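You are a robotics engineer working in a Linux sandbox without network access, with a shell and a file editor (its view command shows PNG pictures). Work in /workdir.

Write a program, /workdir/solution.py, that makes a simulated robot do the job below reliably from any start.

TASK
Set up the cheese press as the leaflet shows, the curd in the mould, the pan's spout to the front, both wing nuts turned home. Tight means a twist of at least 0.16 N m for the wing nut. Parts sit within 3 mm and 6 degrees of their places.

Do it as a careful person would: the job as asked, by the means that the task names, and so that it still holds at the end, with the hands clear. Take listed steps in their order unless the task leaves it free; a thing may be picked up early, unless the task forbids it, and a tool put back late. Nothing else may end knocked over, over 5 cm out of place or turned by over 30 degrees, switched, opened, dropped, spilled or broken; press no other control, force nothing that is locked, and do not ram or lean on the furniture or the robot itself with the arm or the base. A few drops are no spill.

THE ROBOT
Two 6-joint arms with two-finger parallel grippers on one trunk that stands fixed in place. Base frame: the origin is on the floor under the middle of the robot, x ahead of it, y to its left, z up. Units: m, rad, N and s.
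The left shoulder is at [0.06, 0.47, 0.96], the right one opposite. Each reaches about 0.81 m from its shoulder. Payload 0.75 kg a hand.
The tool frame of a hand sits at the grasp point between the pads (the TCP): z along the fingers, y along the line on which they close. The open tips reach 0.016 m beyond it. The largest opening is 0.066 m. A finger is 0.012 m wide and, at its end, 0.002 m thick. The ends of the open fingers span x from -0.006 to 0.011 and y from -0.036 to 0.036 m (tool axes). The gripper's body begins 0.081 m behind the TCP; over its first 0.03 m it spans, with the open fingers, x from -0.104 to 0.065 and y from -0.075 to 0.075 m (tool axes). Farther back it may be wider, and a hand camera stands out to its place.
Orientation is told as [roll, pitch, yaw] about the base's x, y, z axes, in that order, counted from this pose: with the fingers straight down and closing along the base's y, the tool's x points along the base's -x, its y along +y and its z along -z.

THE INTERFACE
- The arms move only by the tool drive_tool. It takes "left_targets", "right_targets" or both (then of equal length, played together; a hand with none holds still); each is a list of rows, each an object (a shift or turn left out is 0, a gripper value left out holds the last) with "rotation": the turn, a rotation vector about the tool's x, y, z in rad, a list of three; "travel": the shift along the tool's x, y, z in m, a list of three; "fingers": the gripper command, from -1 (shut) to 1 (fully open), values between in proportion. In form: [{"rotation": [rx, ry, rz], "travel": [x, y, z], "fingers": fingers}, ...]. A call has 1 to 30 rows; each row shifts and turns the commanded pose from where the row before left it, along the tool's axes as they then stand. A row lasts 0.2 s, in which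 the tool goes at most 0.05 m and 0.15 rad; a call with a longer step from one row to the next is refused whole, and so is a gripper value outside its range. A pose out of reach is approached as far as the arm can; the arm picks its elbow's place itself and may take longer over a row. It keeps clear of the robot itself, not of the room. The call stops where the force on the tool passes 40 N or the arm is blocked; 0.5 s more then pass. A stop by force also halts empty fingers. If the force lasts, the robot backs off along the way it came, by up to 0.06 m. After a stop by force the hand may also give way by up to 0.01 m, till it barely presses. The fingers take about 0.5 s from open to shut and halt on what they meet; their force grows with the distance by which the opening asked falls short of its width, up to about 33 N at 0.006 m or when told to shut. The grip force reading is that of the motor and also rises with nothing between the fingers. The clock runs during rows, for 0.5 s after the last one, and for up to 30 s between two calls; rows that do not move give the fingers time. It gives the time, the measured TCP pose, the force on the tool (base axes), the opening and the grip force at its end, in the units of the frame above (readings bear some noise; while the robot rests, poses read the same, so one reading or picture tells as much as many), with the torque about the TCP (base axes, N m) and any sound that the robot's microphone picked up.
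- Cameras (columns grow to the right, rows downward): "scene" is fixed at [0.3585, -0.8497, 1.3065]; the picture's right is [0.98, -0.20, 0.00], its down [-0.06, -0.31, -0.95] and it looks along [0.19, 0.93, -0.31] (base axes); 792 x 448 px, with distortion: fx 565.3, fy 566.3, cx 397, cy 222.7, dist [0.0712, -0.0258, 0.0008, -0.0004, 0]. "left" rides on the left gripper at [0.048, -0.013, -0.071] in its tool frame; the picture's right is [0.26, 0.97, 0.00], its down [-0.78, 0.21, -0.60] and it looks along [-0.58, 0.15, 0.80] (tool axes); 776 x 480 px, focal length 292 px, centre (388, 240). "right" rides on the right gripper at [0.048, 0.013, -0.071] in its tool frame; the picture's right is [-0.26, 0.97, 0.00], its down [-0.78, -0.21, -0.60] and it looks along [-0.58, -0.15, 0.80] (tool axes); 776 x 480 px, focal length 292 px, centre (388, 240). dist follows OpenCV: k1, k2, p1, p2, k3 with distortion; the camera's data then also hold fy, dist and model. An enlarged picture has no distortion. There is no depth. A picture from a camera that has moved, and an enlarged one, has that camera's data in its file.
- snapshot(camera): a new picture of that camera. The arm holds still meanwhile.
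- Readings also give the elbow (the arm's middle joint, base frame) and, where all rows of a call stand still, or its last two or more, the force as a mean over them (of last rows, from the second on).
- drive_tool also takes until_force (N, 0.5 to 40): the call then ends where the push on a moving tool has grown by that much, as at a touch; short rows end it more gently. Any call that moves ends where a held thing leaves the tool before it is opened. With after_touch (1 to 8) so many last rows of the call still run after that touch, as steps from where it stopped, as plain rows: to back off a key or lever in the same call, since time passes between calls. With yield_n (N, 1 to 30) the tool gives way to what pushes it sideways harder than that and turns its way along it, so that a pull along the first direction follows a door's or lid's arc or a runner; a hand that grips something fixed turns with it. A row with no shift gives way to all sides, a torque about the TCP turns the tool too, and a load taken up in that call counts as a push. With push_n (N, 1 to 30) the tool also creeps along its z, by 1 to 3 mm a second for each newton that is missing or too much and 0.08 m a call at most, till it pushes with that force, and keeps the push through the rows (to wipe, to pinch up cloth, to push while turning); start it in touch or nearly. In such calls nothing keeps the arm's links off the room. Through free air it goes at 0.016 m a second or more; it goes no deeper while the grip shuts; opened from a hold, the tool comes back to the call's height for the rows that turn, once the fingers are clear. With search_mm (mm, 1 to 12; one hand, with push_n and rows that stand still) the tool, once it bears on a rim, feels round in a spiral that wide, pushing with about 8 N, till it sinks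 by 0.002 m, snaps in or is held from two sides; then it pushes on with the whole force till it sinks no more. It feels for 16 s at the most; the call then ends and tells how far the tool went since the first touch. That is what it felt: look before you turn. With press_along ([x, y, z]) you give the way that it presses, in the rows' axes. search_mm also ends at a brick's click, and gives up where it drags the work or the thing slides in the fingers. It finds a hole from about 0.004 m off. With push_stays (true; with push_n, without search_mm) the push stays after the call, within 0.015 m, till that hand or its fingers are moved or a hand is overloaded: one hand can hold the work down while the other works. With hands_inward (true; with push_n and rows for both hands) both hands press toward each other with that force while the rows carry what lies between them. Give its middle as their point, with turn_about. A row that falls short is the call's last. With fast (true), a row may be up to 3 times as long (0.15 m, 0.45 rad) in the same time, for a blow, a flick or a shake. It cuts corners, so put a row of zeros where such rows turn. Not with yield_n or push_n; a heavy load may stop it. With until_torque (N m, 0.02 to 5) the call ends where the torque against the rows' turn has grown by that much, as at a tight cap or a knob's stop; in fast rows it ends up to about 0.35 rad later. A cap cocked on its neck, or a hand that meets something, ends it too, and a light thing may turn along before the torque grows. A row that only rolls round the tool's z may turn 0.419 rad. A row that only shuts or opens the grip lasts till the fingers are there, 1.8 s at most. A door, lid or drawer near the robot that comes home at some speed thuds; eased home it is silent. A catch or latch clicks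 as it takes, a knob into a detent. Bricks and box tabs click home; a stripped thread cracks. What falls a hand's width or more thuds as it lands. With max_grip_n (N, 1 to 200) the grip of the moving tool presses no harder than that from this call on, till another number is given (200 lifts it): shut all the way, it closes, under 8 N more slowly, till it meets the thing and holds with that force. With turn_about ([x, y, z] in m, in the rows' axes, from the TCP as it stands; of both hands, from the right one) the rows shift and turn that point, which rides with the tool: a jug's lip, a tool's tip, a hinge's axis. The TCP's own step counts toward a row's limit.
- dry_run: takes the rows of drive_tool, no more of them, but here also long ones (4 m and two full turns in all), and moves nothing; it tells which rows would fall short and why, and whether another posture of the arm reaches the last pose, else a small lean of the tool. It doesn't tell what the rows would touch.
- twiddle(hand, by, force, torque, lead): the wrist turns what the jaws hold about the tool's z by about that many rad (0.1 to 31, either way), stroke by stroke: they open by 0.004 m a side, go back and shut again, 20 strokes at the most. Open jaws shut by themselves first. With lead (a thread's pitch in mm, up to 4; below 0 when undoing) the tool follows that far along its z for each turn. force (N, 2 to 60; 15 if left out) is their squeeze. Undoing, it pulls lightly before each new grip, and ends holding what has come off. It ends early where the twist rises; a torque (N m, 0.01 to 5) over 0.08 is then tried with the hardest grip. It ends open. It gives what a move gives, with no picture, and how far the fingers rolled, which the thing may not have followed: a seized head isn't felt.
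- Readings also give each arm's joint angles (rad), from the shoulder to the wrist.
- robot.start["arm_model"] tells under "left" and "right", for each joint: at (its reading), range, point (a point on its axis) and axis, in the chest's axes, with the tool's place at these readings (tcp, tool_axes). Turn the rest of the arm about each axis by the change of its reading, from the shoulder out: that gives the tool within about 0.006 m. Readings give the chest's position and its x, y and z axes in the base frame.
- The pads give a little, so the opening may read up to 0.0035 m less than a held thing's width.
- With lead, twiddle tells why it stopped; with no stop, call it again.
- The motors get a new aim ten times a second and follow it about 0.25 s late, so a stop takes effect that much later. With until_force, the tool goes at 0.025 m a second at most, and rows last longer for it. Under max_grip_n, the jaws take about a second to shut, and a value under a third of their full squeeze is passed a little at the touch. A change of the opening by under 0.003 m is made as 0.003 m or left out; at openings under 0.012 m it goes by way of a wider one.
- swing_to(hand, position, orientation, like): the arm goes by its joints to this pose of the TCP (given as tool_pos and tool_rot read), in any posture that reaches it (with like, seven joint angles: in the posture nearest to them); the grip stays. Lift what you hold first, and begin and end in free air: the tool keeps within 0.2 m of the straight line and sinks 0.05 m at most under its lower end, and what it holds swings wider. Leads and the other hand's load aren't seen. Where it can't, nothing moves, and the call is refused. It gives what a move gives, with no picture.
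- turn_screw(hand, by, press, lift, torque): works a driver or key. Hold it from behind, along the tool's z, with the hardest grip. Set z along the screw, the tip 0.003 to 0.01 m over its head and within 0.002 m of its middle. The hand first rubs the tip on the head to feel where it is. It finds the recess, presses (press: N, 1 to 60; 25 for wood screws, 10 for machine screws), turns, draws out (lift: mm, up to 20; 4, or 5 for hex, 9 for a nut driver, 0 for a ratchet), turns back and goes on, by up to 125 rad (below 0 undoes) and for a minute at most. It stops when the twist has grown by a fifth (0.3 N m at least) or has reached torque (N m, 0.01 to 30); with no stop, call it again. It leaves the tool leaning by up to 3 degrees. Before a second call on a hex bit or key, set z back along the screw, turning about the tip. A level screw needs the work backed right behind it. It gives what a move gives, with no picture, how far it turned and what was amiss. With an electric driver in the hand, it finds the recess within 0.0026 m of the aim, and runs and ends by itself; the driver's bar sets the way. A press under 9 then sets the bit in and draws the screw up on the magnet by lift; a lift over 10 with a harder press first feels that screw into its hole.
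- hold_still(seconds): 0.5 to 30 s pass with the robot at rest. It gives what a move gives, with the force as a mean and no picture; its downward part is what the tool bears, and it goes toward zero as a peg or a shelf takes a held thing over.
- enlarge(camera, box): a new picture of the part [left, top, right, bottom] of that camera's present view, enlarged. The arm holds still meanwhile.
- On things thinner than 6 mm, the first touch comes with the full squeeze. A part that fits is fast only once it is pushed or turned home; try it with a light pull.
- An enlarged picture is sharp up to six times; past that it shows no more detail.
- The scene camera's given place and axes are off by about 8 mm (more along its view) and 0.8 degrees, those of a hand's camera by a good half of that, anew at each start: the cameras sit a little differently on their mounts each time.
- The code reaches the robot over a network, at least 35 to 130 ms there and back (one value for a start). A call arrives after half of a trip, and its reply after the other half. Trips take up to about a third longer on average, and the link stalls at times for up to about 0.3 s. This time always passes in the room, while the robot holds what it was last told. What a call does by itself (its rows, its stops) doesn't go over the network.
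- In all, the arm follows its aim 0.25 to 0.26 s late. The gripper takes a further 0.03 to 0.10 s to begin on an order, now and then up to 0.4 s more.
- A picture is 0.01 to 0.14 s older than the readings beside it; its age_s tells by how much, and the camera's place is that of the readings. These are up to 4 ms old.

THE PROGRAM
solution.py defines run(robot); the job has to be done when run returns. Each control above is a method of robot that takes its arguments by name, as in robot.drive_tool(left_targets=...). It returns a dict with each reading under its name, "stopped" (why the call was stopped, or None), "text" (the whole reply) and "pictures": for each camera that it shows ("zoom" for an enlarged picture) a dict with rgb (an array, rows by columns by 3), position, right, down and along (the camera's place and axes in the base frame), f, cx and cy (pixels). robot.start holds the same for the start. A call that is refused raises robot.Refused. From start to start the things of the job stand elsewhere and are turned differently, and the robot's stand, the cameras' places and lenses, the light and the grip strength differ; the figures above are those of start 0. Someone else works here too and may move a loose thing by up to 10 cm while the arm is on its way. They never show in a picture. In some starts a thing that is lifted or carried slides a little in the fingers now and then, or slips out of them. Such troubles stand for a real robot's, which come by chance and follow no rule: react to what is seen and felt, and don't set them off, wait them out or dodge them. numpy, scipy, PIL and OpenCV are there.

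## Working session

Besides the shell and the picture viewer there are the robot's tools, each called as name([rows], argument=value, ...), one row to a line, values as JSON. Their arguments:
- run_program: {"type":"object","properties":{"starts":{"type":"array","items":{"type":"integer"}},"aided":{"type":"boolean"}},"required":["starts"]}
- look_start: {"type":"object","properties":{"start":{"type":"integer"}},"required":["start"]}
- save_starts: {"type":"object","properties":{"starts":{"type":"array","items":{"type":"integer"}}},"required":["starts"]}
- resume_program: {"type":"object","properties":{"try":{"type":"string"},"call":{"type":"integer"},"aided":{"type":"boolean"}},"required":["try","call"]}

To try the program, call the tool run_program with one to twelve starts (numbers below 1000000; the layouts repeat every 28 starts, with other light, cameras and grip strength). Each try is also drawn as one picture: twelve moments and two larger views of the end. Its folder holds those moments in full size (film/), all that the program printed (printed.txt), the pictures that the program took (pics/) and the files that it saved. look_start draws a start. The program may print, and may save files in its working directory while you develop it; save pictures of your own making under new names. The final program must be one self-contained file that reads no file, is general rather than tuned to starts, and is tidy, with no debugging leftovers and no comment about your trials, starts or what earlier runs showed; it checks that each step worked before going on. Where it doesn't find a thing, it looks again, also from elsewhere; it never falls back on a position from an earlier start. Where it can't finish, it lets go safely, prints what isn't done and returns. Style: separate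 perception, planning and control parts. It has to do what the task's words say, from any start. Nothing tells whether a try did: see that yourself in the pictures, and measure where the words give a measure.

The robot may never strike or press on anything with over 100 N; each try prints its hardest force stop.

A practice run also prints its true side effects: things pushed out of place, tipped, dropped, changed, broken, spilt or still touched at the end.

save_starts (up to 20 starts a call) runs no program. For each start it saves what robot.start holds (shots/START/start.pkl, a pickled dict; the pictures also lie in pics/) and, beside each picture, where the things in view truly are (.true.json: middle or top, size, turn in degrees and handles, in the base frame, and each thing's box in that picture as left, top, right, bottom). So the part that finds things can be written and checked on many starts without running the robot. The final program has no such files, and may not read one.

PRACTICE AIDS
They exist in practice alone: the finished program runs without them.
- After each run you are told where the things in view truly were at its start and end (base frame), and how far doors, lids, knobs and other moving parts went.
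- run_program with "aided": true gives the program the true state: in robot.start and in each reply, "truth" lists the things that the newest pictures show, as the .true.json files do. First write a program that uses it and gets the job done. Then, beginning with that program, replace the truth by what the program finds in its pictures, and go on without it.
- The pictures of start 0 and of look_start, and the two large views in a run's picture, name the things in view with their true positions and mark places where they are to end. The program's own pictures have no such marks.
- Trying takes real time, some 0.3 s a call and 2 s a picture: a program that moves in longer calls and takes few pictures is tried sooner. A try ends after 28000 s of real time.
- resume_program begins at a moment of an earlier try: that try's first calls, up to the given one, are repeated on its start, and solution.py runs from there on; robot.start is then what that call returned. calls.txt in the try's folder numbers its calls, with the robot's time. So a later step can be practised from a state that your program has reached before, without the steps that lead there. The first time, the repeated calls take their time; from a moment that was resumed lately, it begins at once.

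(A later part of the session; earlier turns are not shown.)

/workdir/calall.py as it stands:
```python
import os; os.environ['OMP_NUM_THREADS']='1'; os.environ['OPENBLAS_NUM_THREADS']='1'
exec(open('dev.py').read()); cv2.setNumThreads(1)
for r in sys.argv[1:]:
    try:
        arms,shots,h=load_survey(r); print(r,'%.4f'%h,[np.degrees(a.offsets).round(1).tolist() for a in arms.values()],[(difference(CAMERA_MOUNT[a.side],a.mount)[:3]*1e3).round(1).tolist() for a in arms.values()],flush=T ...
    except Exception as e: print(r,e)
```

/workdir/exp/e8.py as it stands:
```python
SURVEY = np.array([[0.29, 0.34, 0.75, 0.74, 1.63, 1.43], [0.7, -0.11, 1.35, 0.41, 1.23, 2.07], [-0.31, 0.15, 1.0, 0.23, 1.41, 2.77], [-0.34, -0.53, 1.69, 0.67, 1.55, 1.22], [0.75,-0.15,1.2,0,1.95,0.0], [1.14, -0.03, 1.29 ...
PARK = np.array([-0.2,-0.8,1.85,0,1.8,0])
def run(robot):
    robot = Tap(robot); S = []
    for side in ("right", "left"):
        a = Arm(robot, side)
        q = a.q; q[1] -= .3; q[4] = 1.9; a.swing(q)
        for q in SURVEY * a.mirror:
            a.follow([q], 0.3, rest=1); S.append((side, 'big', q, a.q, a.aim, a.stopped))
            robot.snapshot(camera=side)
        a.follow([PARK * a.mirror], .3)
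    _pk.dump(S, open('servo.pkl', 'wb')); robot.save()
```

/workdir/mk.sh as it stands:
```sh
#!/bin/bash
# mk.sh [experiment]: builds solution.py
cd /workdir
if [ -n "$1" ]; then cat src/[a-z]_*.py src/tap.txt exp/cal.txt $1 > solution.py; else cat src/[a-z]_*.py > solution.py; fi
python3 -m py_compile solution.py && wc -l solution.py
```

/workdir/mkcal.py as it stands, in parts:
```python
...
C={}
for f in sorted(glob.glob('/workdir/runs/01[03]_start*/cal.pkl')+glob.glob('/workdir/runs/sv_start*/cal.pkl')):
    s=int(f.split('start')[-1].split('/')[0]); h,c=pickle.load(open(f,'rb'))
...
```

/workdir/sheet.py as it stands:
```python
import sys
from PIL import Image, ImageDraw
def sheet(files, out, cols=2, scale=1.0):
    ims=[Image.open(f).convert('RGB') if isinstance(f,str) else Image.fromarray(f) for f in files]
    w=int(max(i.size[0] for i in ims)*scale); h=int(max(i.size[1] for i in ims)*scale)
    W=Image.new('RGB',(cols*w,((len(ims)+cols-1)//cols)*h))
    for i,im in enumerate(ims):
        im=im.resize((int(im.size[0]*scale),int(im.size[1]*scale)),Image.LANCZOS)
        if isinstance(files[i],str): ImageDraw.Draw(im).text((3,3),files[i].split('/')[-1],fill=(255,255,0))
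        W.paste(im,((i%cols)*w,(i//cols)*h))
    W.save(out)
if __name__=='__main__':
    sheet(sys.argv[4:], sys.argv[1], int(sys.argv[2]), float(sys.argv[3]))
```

View /workdir/pics/leaf.png

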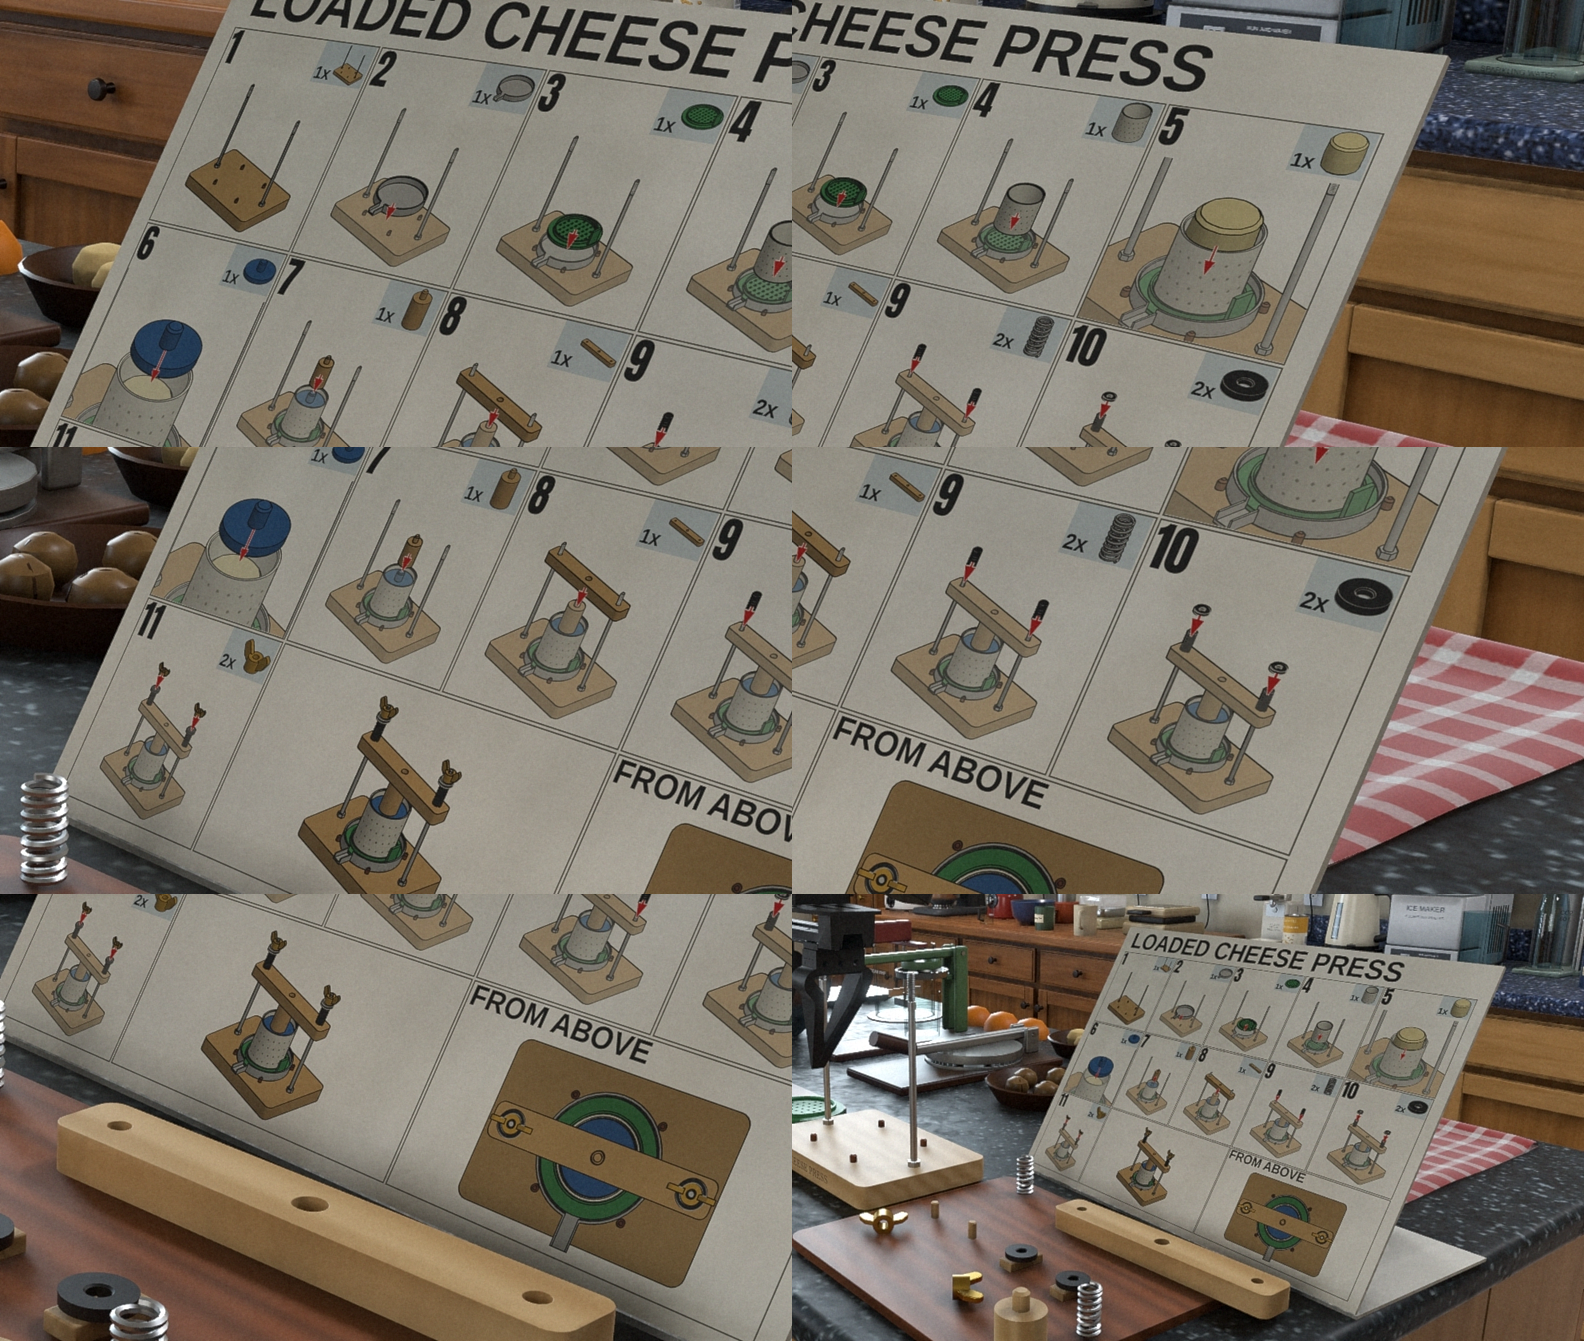

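```bash
cd /workdir && ./mk.sh exp/e8.py
```

```text
857 solution.py
```

run_program(starts=[17,18,19,20,21,22,23,24,25,26,27], aided=true)

```text
start 17: the program ran to its end; ended at 49 s after 36 calls; force stops 0; side effects: none; picture: runs/019_start17/film.png
truly, at the start (base frame, m): press base middle [0.485, -0.035, 1.032], turned -7.0 degrees; drip pan middle [0.496, 0.381, 0.934], turned 149.0 degrees; draining grid middle [0.609, 0.189, 0.941], turned 110.0 degrees; cheese mould middle [0.395, 0.174, 0.962], turned -86.0 degrees; wrapped curd middle [0.357, 0.301, 0.952], turned -2.0 degrees; follower disc middle [0.338, 0.437, 0.938], turned -87.0 degrees; pusher block middle [0.394, -0.193, 0.957], turned -46.0 degrees; pressure bar middle [0.529, -0.363, 0.935], turned 93.0 degrees; press spring middle [0.307, -0.512, 0.923], turned 107.0 degrees; spring washer middle [0.46, -0.365, 0.935], turned -90.0 degrees; press spring middle [0.313, -0.17, 0.935], turned 16.0 degrees; spring washer middle [0.46, -0.43, 0.935], turned -90.0 degrees; wing nut middle [0.386, -0.417, 0.934], turned -150.0 degrees; wing nut middle [0.406, -0.527, 0.927], turned 174.0 degrees; press parts board middle [0.46, -0.345, 0.928], turned -90.0 degrees; dairy board middle [0.463, 0.279, 0.92], turned -86.0 degrees
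truly, at the end (base frame, m): press base middle [0.485, -0.035, 1.032], turned -7.0 degrees; drip pan middle [0.496, 0.381, 0.934], turned 149.0 degrees; draining grid middle [0.609, 0.189, 0.941], turned 110.0 degrees; cheese mould middle [0.395, 0.174, 0.962], turned -86.0 degrees; wrapped curd middle [0.357, 0.301, 0.952], turned -2.0 degrees; follower disc middle [0.338, 0.437, 0.938], turned -87.0 degrees; pusher block middle [0.394, -0.193, 0.957], turned -46.0 degrees; pressure bar middle [0.529, -0.363, 0.935], turned 93.0 degrees; press spring middle [0.307, -0.512, 0.923], turned 107.0 degrees; spring washer middle [0.46, -0.365, 0.935], turned -90.0 degrees; press spring middle [0.313, -0.17, 0.935], turned 16.0 degrees; spring washer middle [0.46, -0.43, 0.935], turned -90.0 degrees; wing nut middle [0.386, -0.417, 0.934], turned -150.0 degrees; wing nut middle [0.406, -0.527, 0.927], turned 174.0 degrees; press parts board middle [0.46, -0.345, 0.928], turned -90.0 degrees; dairy board middle [0.463, 0.279, 0.92], turned -86.0 degrees
truly, parts that move: jar cabinet right drawer slides from 0 (shut) to 424 (open) mm: 0 at the start, 0 to 0 on the way, 0 at the end

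start 18: the program ran to its end; ended at 52 s after 36 calls; force stops 0; side effects: none; picture: runs/019_start18/film.png
truly, at the start (base frame, m): press base middle [0.48, 0.172, 1.032], turned 170.0 degrees; drip pan middle [0.526, 0.605, 0.934], turned 83.0 degrees; draining grid middle [0.554, 0.449, 0.942], turned -170.0 degrees; cheese mould middle [0.399, 0.407, 0.962], turned -85.0 degrees; wrapped curd middle [0.379, 0.51, 0.952], turned -84.0 degrees; follower disc middle [0.326, 0.611, 0.939], turned -118.0 degrees; pusher block middle [0.349, -0.02, 0.957], turned -112.0 degrees; pressure bar middle [0.556, -0.182, 0.935], turned -95.0 degrees; press spring middle [0.491, -0.242, 0.945], turned -114.0 degrees; spring washer middle [0.451, -0.203, 0.935], turned -96.0 degrees; press spring middle [0.335, -0.085, 0.945], turned 157.0 degrees; spring washer middle [0.444, -0.267, 0.935], turned -96.0 degrees; wing nut middle [0.38, -0.135, 0.934], turned 28.0 degrees; wing nut middle [0.371, -0.312, 0.934], turned 34.0 degrees; press parts board middle [0.453, -0.183, 0.928], turned -96.0 degrees; baking cabinet left drawer middle [0.504, 0.228, 0.775], slid to 0.0 (shut 0.0, open 0.424)
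truly, at the end (base frame, m): press base middle [0.48, 0.172, 1.032], turned 170.0 degrees; drip pan middle [0.526, 0.605, 0.934], turned 83.0 degrees; draining grid middle [0.554, 0.449, 0.942], turned -170.0 degrees; cheese mould middle [0.399, 0.407, 0.962], turned -85.0 degrees; wrapped curd middle [0.379, 0.51, 0.952], turned -84.0 degrees; follower disc middle [0.326, 0.611, 0.939], turned -118.0 degrees; pusher block middle [0.349, -0.02, 0.957], turned -112.0 degrees; pressure bar middle [0.556, -0.182, 0.935], turned -95.0 degrees; press spring middle [0.491, -0.242, 0.945], turned -114.0 degrees; spring washer middle [0.451, -0.203, 0.935], turned -96.0 degrees; press spring middle [0.335, -0.085, 0.945], turned 157.0 degrees; spring washer middle [0.444, -0.267, 0.935], turned -96.0 degrees; wing nut middle [0.38, -0.135, 0.934], turned 28.0 degrees; wing nut middle [0.371, -0.312, 0.934], turned 34.0 degrees; dairy board middle [0.465, 0.504, 0.92], turned -84.0 degrees
truly, parts that move: baking cabinet left drawer slides from 0 (shut) to 424 (open) mm: 0 at the start, 0 to 0 on the way, 0 at the end; citrus press lever turns from 0 (shut) to 112 (open) degrees: -0 at the start, -0 to -0 on the way, -0 at the end

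start 19: the program ran to its end; ended at 52 s after 36 calls; force stops 0; side effects: none; picture: runs/019_start19/film.png
truly, at the start (base frame, m): press base middle [0.558, 0.131, 1.032], turned 156.0 degrees; drip pan middle [0.604, 0.539, 0.934], turned -92.0 degrees; draining grid middle [0.663, 0.386, 0.942], turned -107.0 degrees; cheese mould middle [0.459, 0.352, 0.962], turned 106.0 degrees; wrapped curd middle [0.447, 0.461, 0.952], turned 166.0 degrees; follower disc middle [0.414, 0.575, 0.937], turned -165.0 degrees; pusher block middle [0.513, -0.134, 0.957], turned 157.0 degrees; pressure bar middle [0.64, -0.252, 0.935], turned -96.0 degrees; press spring middle [0.696, -0.136, 0.945], turned 11.0 degrees; spring washer middle [0.553, -0.262, 0.935], turned -96.0 degrees; press spring middle [0.463, -0.111, 0.945], turned 157.0 degrees; spring washer middle [0.546, -0.327, 0.935], turned -96.0 degrees; wing nut middle [0.473, -0.213, 0.937], turned -96.0 degrees; wing nut middle [0.471, -0.279, 0.934], turned 53.0 degrees; dairy board middle [0.553, 0.456, 0.92], turned -92.0 degrees
truly, at the end (base frame, m): press base middle [0.558, 0.131, 1.032], turned 156.0 degrees; drip pan middle [0.604, 0.539, 0.934], turned -92.0 degrees; draining grid middle [0.663, 0.386, 0.942], turned -107.0 degrees; cheese mould middle [0.459, 0.352, 0.962], turned 106.0 degrees; wrapped curd middle [0.447, 0.461, 0.952], turned 166.0 degrees; follower disc middle [0.414, 0.575, 0.937], turned -165.0 degrees; pusher block middle [0.513, -0.134, 0.957], turned 157.0 degrees; pressure bar middle [0.64, -0.252, 0.935], turned -96.0 degrees; press spring middle [0.696, -0.136, 0.945], turned 11.0 degrees; spring washer middle [0.553, -0.262, 0.935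], turned -96.0 degrees; press spring middle [0.463, -0.111, 0.945], turned 157.0 degrees; spring washer middle [0.546, -0.327, 0.935], turned -96.0 degrees; wing nut middle [0.473, -0.213, 0.937], turned -96.0 degrees; wing nut middle [0.471, -0.279, 0.934], turned 53.0 degrees; dairy board middle [0.553, 0.456, 0.92], turned -92.0 degrees
truly, parts that move: jar cabinet right drawer slides from 0 (shut) to 424 (open) mm: 0 at the start, 0 to 0 on the way, 0 at the end

start 20: the program ran to its end; ended at 50 s after 36 calls; force stops 0; side effects: none; picture: runs/019_start20/film.png
truly, at the start (base frame, m): press base middle [0.481, 0.065, 1.032], turned 96.0 degrees; drip pan middle [0.493, 0.507, 0.934], turned -86.0 degrees; draining grid middle [0.518, 0.293, 0.942], turned -161.0 degrees; cheese mould middle [0.383, 0.314, 0.962], turned -86.0 degrees; wrapped curd middle [0.347, 0.433, 0.952], turned 163.0 degrees; follower disc middle [0.349, 0.605, 0.934], turned -151.0 degrees; pusher block middle [0.362, -0.167, 0.957], turned 10.0 degrees; pressure bar middle [0.534, -0.259, 0.935], turned -95.0 degrees; press spring middle [0.397, -0.266, 0.945], turned 63.0 degrees; spring washer middle [0.448, -0.272, 0.935], turned -95.0 degrees; press spring middle [0.574, -0.319, 0.945], turned -70.0 degrees; spring washer middle [0.443, -0.337, 0.935], turned -95.0 degrees; wing nut middle [0.355, -0.246, 0.934], turned 91.0 degrees; wing nut middle [0.355, -0.392, 0.934], turned 1.0 degrees; press parts board middle [0.449, -0.252, 0.928], turned -95.0 degrees; dairy board middle [0.451, 0.419, 0.92], turned -86.0 degrees
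truly, at the end (base frame, m): press base middle [0.481, 0.065, 1.032], turned 96.0 degrees; drip pan middle [0.493, 0.507, 0.934], turned -86.0 degrees; draining grid middle [0.518, 0.293, 0.942], turned -161.0 degrees; cheese mould middle [0.383, 0.314, 0.962], turned -86.0 degrees; wrapped curd middle [0.347, 0.433, 0.952], turned 163.0 degrees; follower disc middle [0.349, 0.605, 0.934], turned -151.0 degrees; pusher block middle [0.362, -0.167, 0.957], turned 10.0 degrees; pressure bar middle [0.534, -0.259, 0.935], turned -95.0 degrees; press spring middle [0.397, -0.266, 0.945], turned 63.0 degrees; spring washer middle [0.448, -0.272, 0.935], turned -95.0 degrees; press spring middle [0.574, -0.319, 0.945], turned -70.0 degrees; spring washer middle [0.443, -0.337, 0.935], turned -95.0 degrees; wing nut middle [0.355, -0.246, 0.934], turned 91.0 degrees; wing nut middle [0.355, -0.392, 0.934], turned 1.0 degrees; dairy board middle [0.451, 0.419, 0.92], turned -86.0 degrees; press parts board middle [0.449, -0.252, 0.928], turned -95.0 degrees
truly, parts that move: citrus press lever turns from 0 (shut) to 112 (open) degrees: -0 at the start, -0 to -0 on the way, -0 at the end

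start 21: the program ran to its end; ended at 49 s after 36 calls; force stops 0; side effects: none; picture: runs/019_start21/film.png
truly, at the start (base frame, m): press base middle [0.543, 0.105, 1.032], turned 26.0 degrees; drip pan middle [0.513, 0.518, 0.934], turned -89.0 degrees; draining grid middle [0.597, 0.308, 0.942], turned 7.0 degrees; cheese mould middle [0.398, 0.321, 0.962], turned 91.0 degrees; wrapped curd middle [0.382, 0.446, 0.952], turned -89.0 degrees; follower disc middle [0.334, 0.567, 0.939], turned 156.0 degrees; pusher block middle [0.404, -0.125, 0.957], turned 172.0 degrees; pressure bar middle [0.537, -0.24, 0.935], turned -108.0 degrees; press spring middle [0.396, -0.168, 0.945], turned 168.0 degrees; spring washer middle [0.458, -0.231, 0.935], turned -95.0 degrees; press spring middle [0.415, -0.382, 0.935], turned 18.0 degrees; spring washer middle [0.453, -0.296, 0.935], turned -95.0 degrees; wing nut middle [0.393, -0.214, 0.934], turned -21.0 degrees; wing nut middle [0.373, -0.309, 0.934], turned 174.0 degrees; press parts board middle [0.46, -0.211, 0.928], turned -95.0 degrees; baking cabinet right drawer middle [0.504, -0.233, 0.775], slid to 0.0 (shut 0.0, open 0.424)
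truly, at the end (base frame, m): press base middle [0.543, 0.105, 1.032], turned 26.0 degrees; drip pan middle [0.513, 0.518, 0.934], turned -89.0 degrees; draining grid middle [0.597, 0.308, 0.942], turned 7.0 degrees; cheese mould middle [0.398, 0.321, 0.962], turned 91.0 degrees; wrapped curd middle [0.382, 0.446, 0.952], turned -89.0 degrees; follower disc middle [0.334, 0.567, 0.939], turned 156.0 degrees; pusher block middle [0.404, -0.125, 0.957], turned 172.0 degrees; pressure bar middle [0.537, -0.24, 0.935], turned -108.0 degrees; press spring middle [0.396, -0.168, 0.945], turned 168.0 degrees; spring washer middle [0.458, -0.231, 0.935], turned -95.0 degrees; press spring middle [0.415, -0.382, 0.935], turned 18.0 degrees; spring washer middle [0.453, -0.296, 0.935], turned -95.0 degrees; wing nut middle [0.393, -0.214, 0.934], turned -21.0 degrees; wing nut middle [0.373, -0.309, 0.934], turned 174.0 degrees; dairy board middle [0.467, 0.432, 0.92], turned -89.0 degrees
truly, parts that move: baking cabinet right drawer slides from 0 (shut) to 424 (open) mm: 0 at the start, 0 to 0 on the way, 0 at the end; baking cabinet left drawer slides from 0 (shut) to 424 (open) mm: 0 at the start, 0 to 0 on the way, 0 at the end; citrus press lever turns from 0 (shut) to 112 (open) degrees: -0 at the start, -0 to -0 on the way, -0 at the end

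start 22: the program ran to its end; ended at 50 s after 36 calls; force stops 0; side effects: none; picture: runs/019_start22/film.png
truly, at the start (base frame, m): press base middle [0.435, 0.134, 1.032], turned -63.0 degrees; drip pan middle [0.511, 0.559, 0.934], turned -97.0 degrees; draining grid middle [0.586, 0.398, 0.941], turned 136.0 degrees; cheese mould middle [0.366, 0.39, 0.962], turned -97.0 degrees; wrapped curd middle [0.345, 0.493, 0.952], turned 71.0 degrees; follower disc middle [0.365, 0.658, 0.938], turned -126.0 degrees; pusher block middle [0.446, -0.076, 0.957], turned -51.0 degrees; pressure bar middle [0.541, -0.215, 0.935], turned -90.0 degrees; press spring middle [0.582, -0.061, 0.945], turned -112.0 degrees; spring washer middle [0.456, -0.235, 0.935], turned -90.0 degrees; press spring middle [0.327, -0.089, 0.945], turned 22.0 degrees; spring washer middle [0.456, -0.3, 0.935], turned -90.0 degrees; wing nut middle [0.371, -0.196, 0.937], turned -90.0 degrees; wing nut middle [0.375, -0.286, 0.934], turned 121.0 degrees; press parts board middle [0.456, -0.215, 0.928], turned -90.0 degrees; dairy board middle [0.453, 0.481, 0.92], turned -97.0 degrees
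truly, at the end (base frame, m): press base middle [0.435, 0.134, 1.032], turned -63.0 degrees; drip pan middle [0.511, 0.559, 0.934], turned -97.0 degrees; draining grid middle [0.586, 0.398, 0.941], turned 136.0 degrees; cheese mould middle [0.366, 0.39, 0.962], turned -97.0 degrees; wrapped curd middle [0.345, 0.493, 0.952], turned 71.0 degrees; follower disc middle [0.365, 0.658, 0.938], turned -126.0 degrees; pusher block middle [0.446, -0.076, 0.957], turned -51.0 degrees; pressure bar middle [0.541, -0.215, 0.935], turned -90.0 degrees; press spring middle [0.582, -0.061, 0.945], turned -112.0 degrees; spring washer middle [0.456, -0.235, 0.935], turned -90.0 degrees; press spring middle [0.327, -0.089, 0.945], turned 22.0 degrees; spring washer middle [0.456, -0.3, 0.935], turned -90.0 degrees; wing nut middle [0.371, -0.196, 0.937], turned -90.0 degrees; wing nut middle [0.375, -0.286, 0.934], turned 121.0 degrees; dairy board middle [0.453, 0.481, 0.92], turned -97.0 degrees
truly, parts that move: jar cabinet right drawer slides from 0 (shut) to 424 (open) mm: 0 at the start, 0 to 0 on the way, 0 at the end; citrus press lever turns from 0 (shut) to 112 (open) degrees: -0 at the start, -0 to -0 on the way, -0 at the end

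start 23: the program ran to its end; ended at 50 s after 36 calls; force stops 0; side effects: none; picture: runs/019_start23/film.png
truly, at the start (base frame, m): press base middle [0.443, -0.072, 1.032], turned -2.0 degrees; drip pan middle [0.488, 0.356, 0.934], turned -90.0 degrees; draining grid middle [0.535, 0.101, 0.94], turned 11.0 degrees; cheese mould middle [0.377, 0.18, 0.962], turned 170.0 degrees; wrapped curd middle [0.344, 0.283, 0.952], turned 16.0 degrees; follower disc middle [0.317, 0.425, 0.939], turned -6.0 degrees; pusher block middle [0.426, -0.295, 0.957], turned 89.0 degrees; pressure bar middle [0.312, -0.356, 0.931], turned -87.0 degrees; press spring middle [0.39, -0.484, 0.945], turned -18.0 degrees; spring washer middle [0.461, -0.372, 0.935], turned -87.0 degrees; press spring middle [0.504, -0.476, 0.945], turned -80.0 degrees; spring washer middle [0.464, -0.437, 0.935], turned -87.0 degrees; wing nut middle [0.385, -0.238, 0.934], turned -169.0 degrees; wing nut middle [0.393, -0.412, 0.934], turned 35.0 degrees; dairy board middle [0.439, 0.272, 0.92], turned -90.0 degrees; press parts board middle [0.46, -0.352, 0.928], turned -87.0 degrees
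truly, at the end (base frame, m): press base middle [0.443, -0.072, 1.032], turned -2.0 degrees; drip pan middle [0.488, 0.356, 0.934], turned -90.0 degrees; draining grid middle [0.535, 0.101, 0.94], turned 11.0 degrees; cheese mould middle [0.377, 0.18, 0.962], turned 170.0 degrees; wrapped curd middle [0.344, 0.283, 0.952], turned 16.0 degrees; follower disc middle [0.317, 0.425, 0.939], turned -6.0 degrees; pusher block middle [0.426, -0.295, 0.957], turned 89.0 degrees; pressure bar middle [0.312, -0.356, 0.931], turned -87.0 degrees; press spring middle [0.39, -0.484, 0.945], turned -18.0 degrees; spring washer middle [0.461, -0.372, 0.935], turned -87.0 degrees; press spring middle [0.504, -0.476, 0.945], turned -80.0 degrees; spring washer middle [0.464, -0.437, 0.935], turned -87.0 degrees; wing nut middle [0.385, -0.238, 0.934], turned -169.0 degrees; wing nut middle [0.393, -0.412, 0.934], turned 35.0 degrees; press parts board middle [0.46, -0.352, 0.928], turned -87.0 degrees; dairy board middle [0.439, 0.272, 0.92], turned -90.0 degrees
truly, parts that move: jar cabinet right drawer slides from 0 (shut) to 424 (open) mm: 0 at the start, 0 to 0 on the way, 0 at the end

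start 24: the program ran to its end; ended at 51 s after 36 calls; force stops 0; side effects: none; picture: runs/019_start24/film.png
truly, at the start (base frame, m): press base middle [0.531, 0.04, 1.032], turned -22.0 degrees; drip pan middle [0.509, 0.444, 0.934], turned -90.0 degrees; draining grid middle [0.592, 0.258, 0.942], turned -128.0 degrees; cheese mould middle [0.368, 0.274, 0.962], turned 110.0 degrees; wrapped curd middle [0.316, 0.392, 0.951], turned 121.0 degrees; follower disc middle [0.327, 0.55, 0.934], turned -165.0 degrees; pusher block middle [0.341, -0.384, 0.957], turned 11.0 degrees; pressure bar middle [0.536, -0.323, 0.935], turned -87.0 degrees; press spring middle [0.497, -0.136, 0.923], turned -176.0 degrees; spring washer middle [0.452, -0.348, 0.935], turned -87.0 degrees; press spring middle [0.398, -0.25, 0.945], turned -122.0 degrees; spring washer middle [0.456, -0.412, 0.935], turned -87.0 degrees; wing nut middle [0.333, -0.294, 0.934], turned 122.0 degrees; wing nut middle [0.36, -0.434, 0.934], turned 12.0 degrees; dairy board middle [0.461, 0.359, 0.92], turned -90.0 degrees; press parts board middle [0.451, -0.328, 0.928], turned -87.0 degrees
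truly, at the end (base frame, m): press base middle [0.531, 0.04, 1.032], turned -22.0 degrees; drip pan middle [0.509, 0.444, 0.934], turned -90.0 degrees; draining grid middle [0.592, 0.258, 0.942], turned -128.0 degrees; cheese mould middle [0.368, 0.274, 0.962], turned 110.0 degrees; wrapped curd middle [0.316, 0.392, 0.951], turned 121.0 degrees; follower disc middle [0.327, 0.55, 0.934], turned -165.0 degrees; pusher block middle [0.341, -0.384, 0.957], turned 11.0 degrees; pressure bar middle [0.536, -0.323, 0.935], turned -87.0 degrees; press spring middle [0.497, -0.136, 0.923], turned -176.0 degrees; spring washer middle [0.452, -0.348, 0.935], turned -87.0 degrees; press spring middle [0.398, -0.25, 0.945], turned -122.0 degrees; spring washer middle [0.456, -0.412, 0.935], turned -87.0 degrees; wing nut middle [0.333, -0.294, 0.934], turned 122.0 degrees; wing nut middle [0.36, -0.434, 0.934], turned 12.0 degrees; dairy board middle [0.461, 0.359, 0.92], turned -90.0 degrees; press parts board middle [0.451, -0.328, 0.928], turned -87.0 degrees
truly, parts that move: citrus press lever turns from 0 (shut) to 112 (open) degrees: -0 at the start, -0 to -0 on the way, -0 at the end

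start 25: the program ran to its end; ended at 50 s after 36 calls; force stops 0; side effects: none; picture: runs/019_start25/film.png
truly, at the start (base frame, m): press base middle [0.447, 0.019, 1.032], turned 155.0 degrees; drip pan middle [0.509, 0.448, 0.934], turned -91.0 degrees; draining grid middle [0.59, 0.285, 0.942], turned 127.0 degrees; cheese mould middle [0.383, 0.265, 0.962], turned -91.0 degrees; wrapped curd middle [0.375, 0.38, 0.952], turned -91.0 degrees; follower disc middle [0.346, 0.497, 0.939], turned -70.0 degrees; pusher block middle [0.326, -0.153, 0.933], turned 2.0 degrees; pressure bar middle [0.539, -0.336, 0.935], turned -88.0 degrees; press spring middle [0.489, -0.413, 0.945], turned -51.0 degrees; spring washer middle [0.45, -0.405, 0.935], turned -89.0 degrees; press spring middle [0.39, -0.335, 0.945], turned 59.0 degrees; spring washer middle [0.451, -0.47, 0.935], turned -89.0 degrees; wing nut middle [0.378, -0.415, 0.934], turned 20.0 degrees; wing nut middle [0.372, -0.518, 0.934], turned 104.0 degrees; dairy board middle [0.46, 0.363, 0.92], turned -91.0 degrees; press parts board middle [0.45, -0.385, 0.928], turned -89.0 degrees
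truly, at the end (base frame, m): press base middle [0.447, 0.019, 1.032], turned 155.0 degrees; drip pan middle [0.509, 0.448, 0.934], turned -91.0 degrees; draining grid middle [0.59, 0.285, 0.942], turned 127.0 degrees; cheese mould middle [0.383, 0.265, 0.962], turned -91.0 degrees; wrapped curd middle [0.375, 0.38, 0.952], turned -91.0 degrees; follower disc middle [0.346, 0.497, 0.939], turned -70.0 degrees; pusher block middle [0.326, -0.153, 0.933], turned 2.0 degrees; pressure bar middle [0.539, -0.336, 0.935], turned -88.0 degrees; press spring middle [0.489, -0.413, 0.945], turned -51.0 degrees; spring washer middle [0.45, -0.405, 0.935], turned -89.0 degrees; press spring middle [0.39, -0.335, 0.945], turned 59.0 degrees; spring washer middle [0.451, -0.47, 0.935], turned -89.0 degrees; wing nut middle [0.378, -0.415, 0.934], turned 20.0 degrees; wing nut middle [0.372, -0.518, 0.934], turned 104.0 degrees; press parts board middle [0.45, -0.385, 0.928], turned -89.0 degrees; dairy board middle [0.46, 0.363, 0.92], turned -91.0 degrees

start 26: the program ran to its end; ended at 49 s after 36 calls; force stops 0; side effects: none; picture: runs/019_start26/film.png
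truly, at the start (base frame, m): press base middle [0.436, -0.01, 1.032], turned 101.0 degrees; drip pan middle [0.543, 0.387, 0.934], turned -89.0 degrees; draining grid middle [0.638, 0.164, 0.942], turned 161.0 degrees; cheese mould middle [0.425, 0.199, 0.962], turned -89.0 degrees; wrapped curd middle [0.397, 0.299, 0.952], turned 62.0 degrees; follower disc middle [0.378, 0.398, 0.939], turned -8.0 degrees; pusher block middle [0.523, -0.541, 0.933], turned 179.0 degrees; pressure bar middle [0.582, -0.266, 0.935], turned -94.0 degrees; press spring middle [0.46, -0.151, 0.923], turned 176.0 degrees; spring washer middle [0.511, -0.355, 0.935], turned -92.0 degrees; press spring middle [0.547, -0.438, 0.945], turned 148.0 degrees; spring washer middle [0.509, -0.42, 0.935], turned -92.0 degrees; wing nut middle [0.428, -0.312, 0.937], turned -92.0 degrees; wing nut middle [0.403, -0.42, 0.934], turned 136.0 degrees; press parts board middle [0.512, -0.335, 0.928], turned -92.0 degrees; dairy board middle [0.497, 0.301, 0.92], turned -89.0 degrees
truly, at the end (base frame, m): press base middle [0.436, -0.01, 1.032], turned 101.0 degrees; drip pan middle [0.543, 0.387, 0.934], turned -89.0 degrees; draining grid middle [0.638, 0.164, 0.942], turned 161.0 degrees; cheese mould middle [0.425, 0.199, 0.962], turned -89.0 degrees; wrapped curd middle [0.397, 0.299, 0.952], turned 62.0 degrees; follower disc middle [0.378, 0.398, 0.939], turned -8.0 degrees; pusher block middle [0.523, -0.541, 0.933], turned 179.0 degrees; pressure bar middle [0.582, -0.266, 0.935], turned -94.0 degrees; press spring middle [0.46, -0.151, 0.923], turned 176.0 degrees; spring washer middle [0.511, -0.355, 0.935], turned -92.0 degrees; press spring middle [0.547, -0.438, 0.945], turned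 148.0 degrees; spring washer middle [0.509, -0.42, 0.935], turned -92.0 degrees; wing nut middle [0.428, -0.312, 0.937], turned -92.0 degrees; wing nut middle [0.403, -0.42, 0.934], turned 136.0 degrees; press parts board middle [0.512, -0.335, 0.928], turned -92.0 degrees; dairy board middle [0.497, 0.301, 0.92], turned -89.0 degrees
truly, parts that move: jar cabinet right drawer slides from 0 (shut) to 424 (open) mm: 0 at the start, 0 to 0 on the way, 0 at the end

start 27: the program ran to its end; ended at 48 s after 36 calls; force stops 0; side effects: none; picture: runs/019_start27/film.png
truly, at the start (base frame, m): press base middle [0.508, 0.055, 1.032], turned -176.0 degrees; drip pan middle [0.506, 0.447, 0.934], turned -96.0 degrees; draining grid middle [0.563, 0.265, 0.942], turned 73.0 degrees; cheese mould middle [0.365, 0.274, 0.962], turned -96.0 degrees; wrapped curd middle [0.366, 0.39, 0.952], turned -96.0 degrees; follower disc middle [0.379, 0.554, 0.935], turned -24.0 degrees; pusher block middle [0.331, -0.131, 0.957], turned -56.0 degrees; pressure bar middle [0.539, -0.275, 0.935], turned -89.0 degrees; press spring middle [0.589, -0.328, 0.945], turned -126.0 degrees; spring washer middle [0.455, -0.297, 0.935], turned -89.0 degrees; press spring middle [0.493, -0.412, 0.945], turned -103.0 degrees; spring washer middle [0.456, -0.362, 0.935], turned -89.0 degrees; wing nut middle [0.369, -0.259, 0.937], turned -89.0 degrees; wing nut middle [0.386, -0.453, 0.924], turned 19.0 degrees; press parts board middle [0.454, -0.277, 0.928], turned -89.0 degrees; dairy board middle [0.45, 0.367, 0.92], turned -96.0 degrees
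truly, at the end (base frame, m): press base middle [0.508, 0.055, 1.032], turned -176.0 degrees; drip pan middle [0.506, 0.447, 0.934], turned -96.0 degrees; draining grid middle [0.563, 0.265, 0.942], turned 73.0 degrees; cheese mould middle [0.365, 0.274, 0.962], turned -96.0 degrees; wrapped curd middle [0.366, 0.39, 0.952], turned -96.0 degrees; follower disc middle [0.379, 0.554, 0.935], turned -24.0 degrees; pusher block middle [0.331, -0.131, 0.957], turned -56.0 degrees; pressure bar middle [0.539, -0.275, 0.935], turned -89.0 degrees; press spring middle [0.589, -0.328, 0.945], turned -126.0 degrees; spring washer middle [0.455, -0.297, 0.935], turned -89.0 degrees; press spring middle [0.493, -0.412, 0.945], turned -103.0 degrees; spring washer middle [0.456, -0.362, 0.935], turned -89.0 degrees; wing nut middle [0.369, -0.259, 0.937], turned -89.0 degrees; wing nut middle [0.386, -0.453, 0.924], turned 19.0 degrees; dairy board middle [0.45, 0.367, 0.92], turned -96.0 degrees; press parts board middle [0.454, -0.277, 0.928], turned -89.0 degrees
```

```bash
cd /workdir && (python3 calall.py 019_start17 019_start18 019_start19 019_start20 019_start21 019_start22 > /tmp/c1.txt & python3 calall.py 019_start23 019_start24 019_start25 019_start26 019_start27 > /tmp/c2.txt; wait); cat /tmp/c1.txt /tmp/c2.txt | cut -c1-170; sed -i "s#01\[03\]_start#01[039]_start#" mkcal.py; python3 mkcal.py; python3 sheet.py /tmp/s.png 4 0.62 $(ls runs/019_start17/pics/*.png | grep -v 000_ | head -16)
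```

```text
019_start17 0.9147 [[-0.4, -0.2, 0.5, 0.3, 1.4, 1.1], [-0.6, -0.0, 0.1, 0.7, -0.0, -0.4]] [[-0.1, -2.1, -4.9], [1.7, 0.6, -1.6]]
019_start18 0.9168 [[-0.6, -0.0, -0.3, 2.2, 0.8, 1.6], [0.7, -0.1, -0.0, -1.4, 0.9, -0.4]] [[-2.5, -2.7, -4.6], [3.4, 0.7, 4.6]]
019_start19 0.9152 [[0.2, -0.0, 0.2, 1.0, -2.1, -0.1], [0.6, -0.1, 0.2, -0.7, -0.3, -3.6]] [[1.5, 4.1, 3.6], [-0.8, -0.5, -2.2]]
019_start20 0.9154 [[-0.4, -0.1, 0.4, 1.6, -0.7, 3.8], [0.2, -0.1, 0.1, 0.0, 0.2, -2.3]] [[-1.1, 1.1, 11.2], [-3.2, 5.0, 10.8]]
019_start21 0.9160 [[-0.9, -0.2, -0.1, 2.3, 0.9, -0.4], [-1.1, -0.0, -0.2, 3.0, 0.5, -2.2]] [[-0.1, 2.3, -0.6], [1.8, -2.5, 0.6]]
019_start22 0.9146 [[1.2, 0.1, -0.1, -2.0, -1.9, 1.8], [0.4, -0.0, -0.0, 0.4, 0.4, -2.5]] [[2.7, -2.7, 12.8], [-2.0, -2.3, 0.5]]
019_start23 0.9161 [[-0.9, -0.3, 0.3, 2.7, 0.0, 1.6], [0.3, -0.2, -0.1, -0.5, 1.1, 2.8]] [[-1.6, 2.7, 4.8], [4.3, 0.6, -3.0]]
019_start24 0.9160 [[1.7, -0.2, 0.5, -2.2, -3.1, 0.2], [1.8, -0.3, 0.2, -2.6, 2.1, 1.2]] [[-0.7, -3.3, -3.3], [3.5, 3.2, 7.3]]
019_start25 0.9145 [[-0.6, 0.2, -0.2, 1.6, 0.7, 0.0], [-0.4, 0.2, 0.1, 0.6, -0.7, 2.2]] [[-3.9, 0.1, 2.3], [4.2, 1.8, 0.5]]
019_start26 0.9173 [[-0.6, -0.3, 0.1, 1.9, -1.6, -0.1], [1.2, -0.0, -0.3, -3.0, -0.8, -0.4]] [[1.6, -2.2, -1.9], [2.6, -0.8, -8.7]]
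019_start27 0.9150 [[-0.9, -0.3, 0.5, 1.6, 0.3, -2.8], [0.5, -0.3, 0.6, -2.1, -0.8, 2.2]] [[1.3, -0.1, 3.9], [-8.9, -2.4, 1.9]]
```

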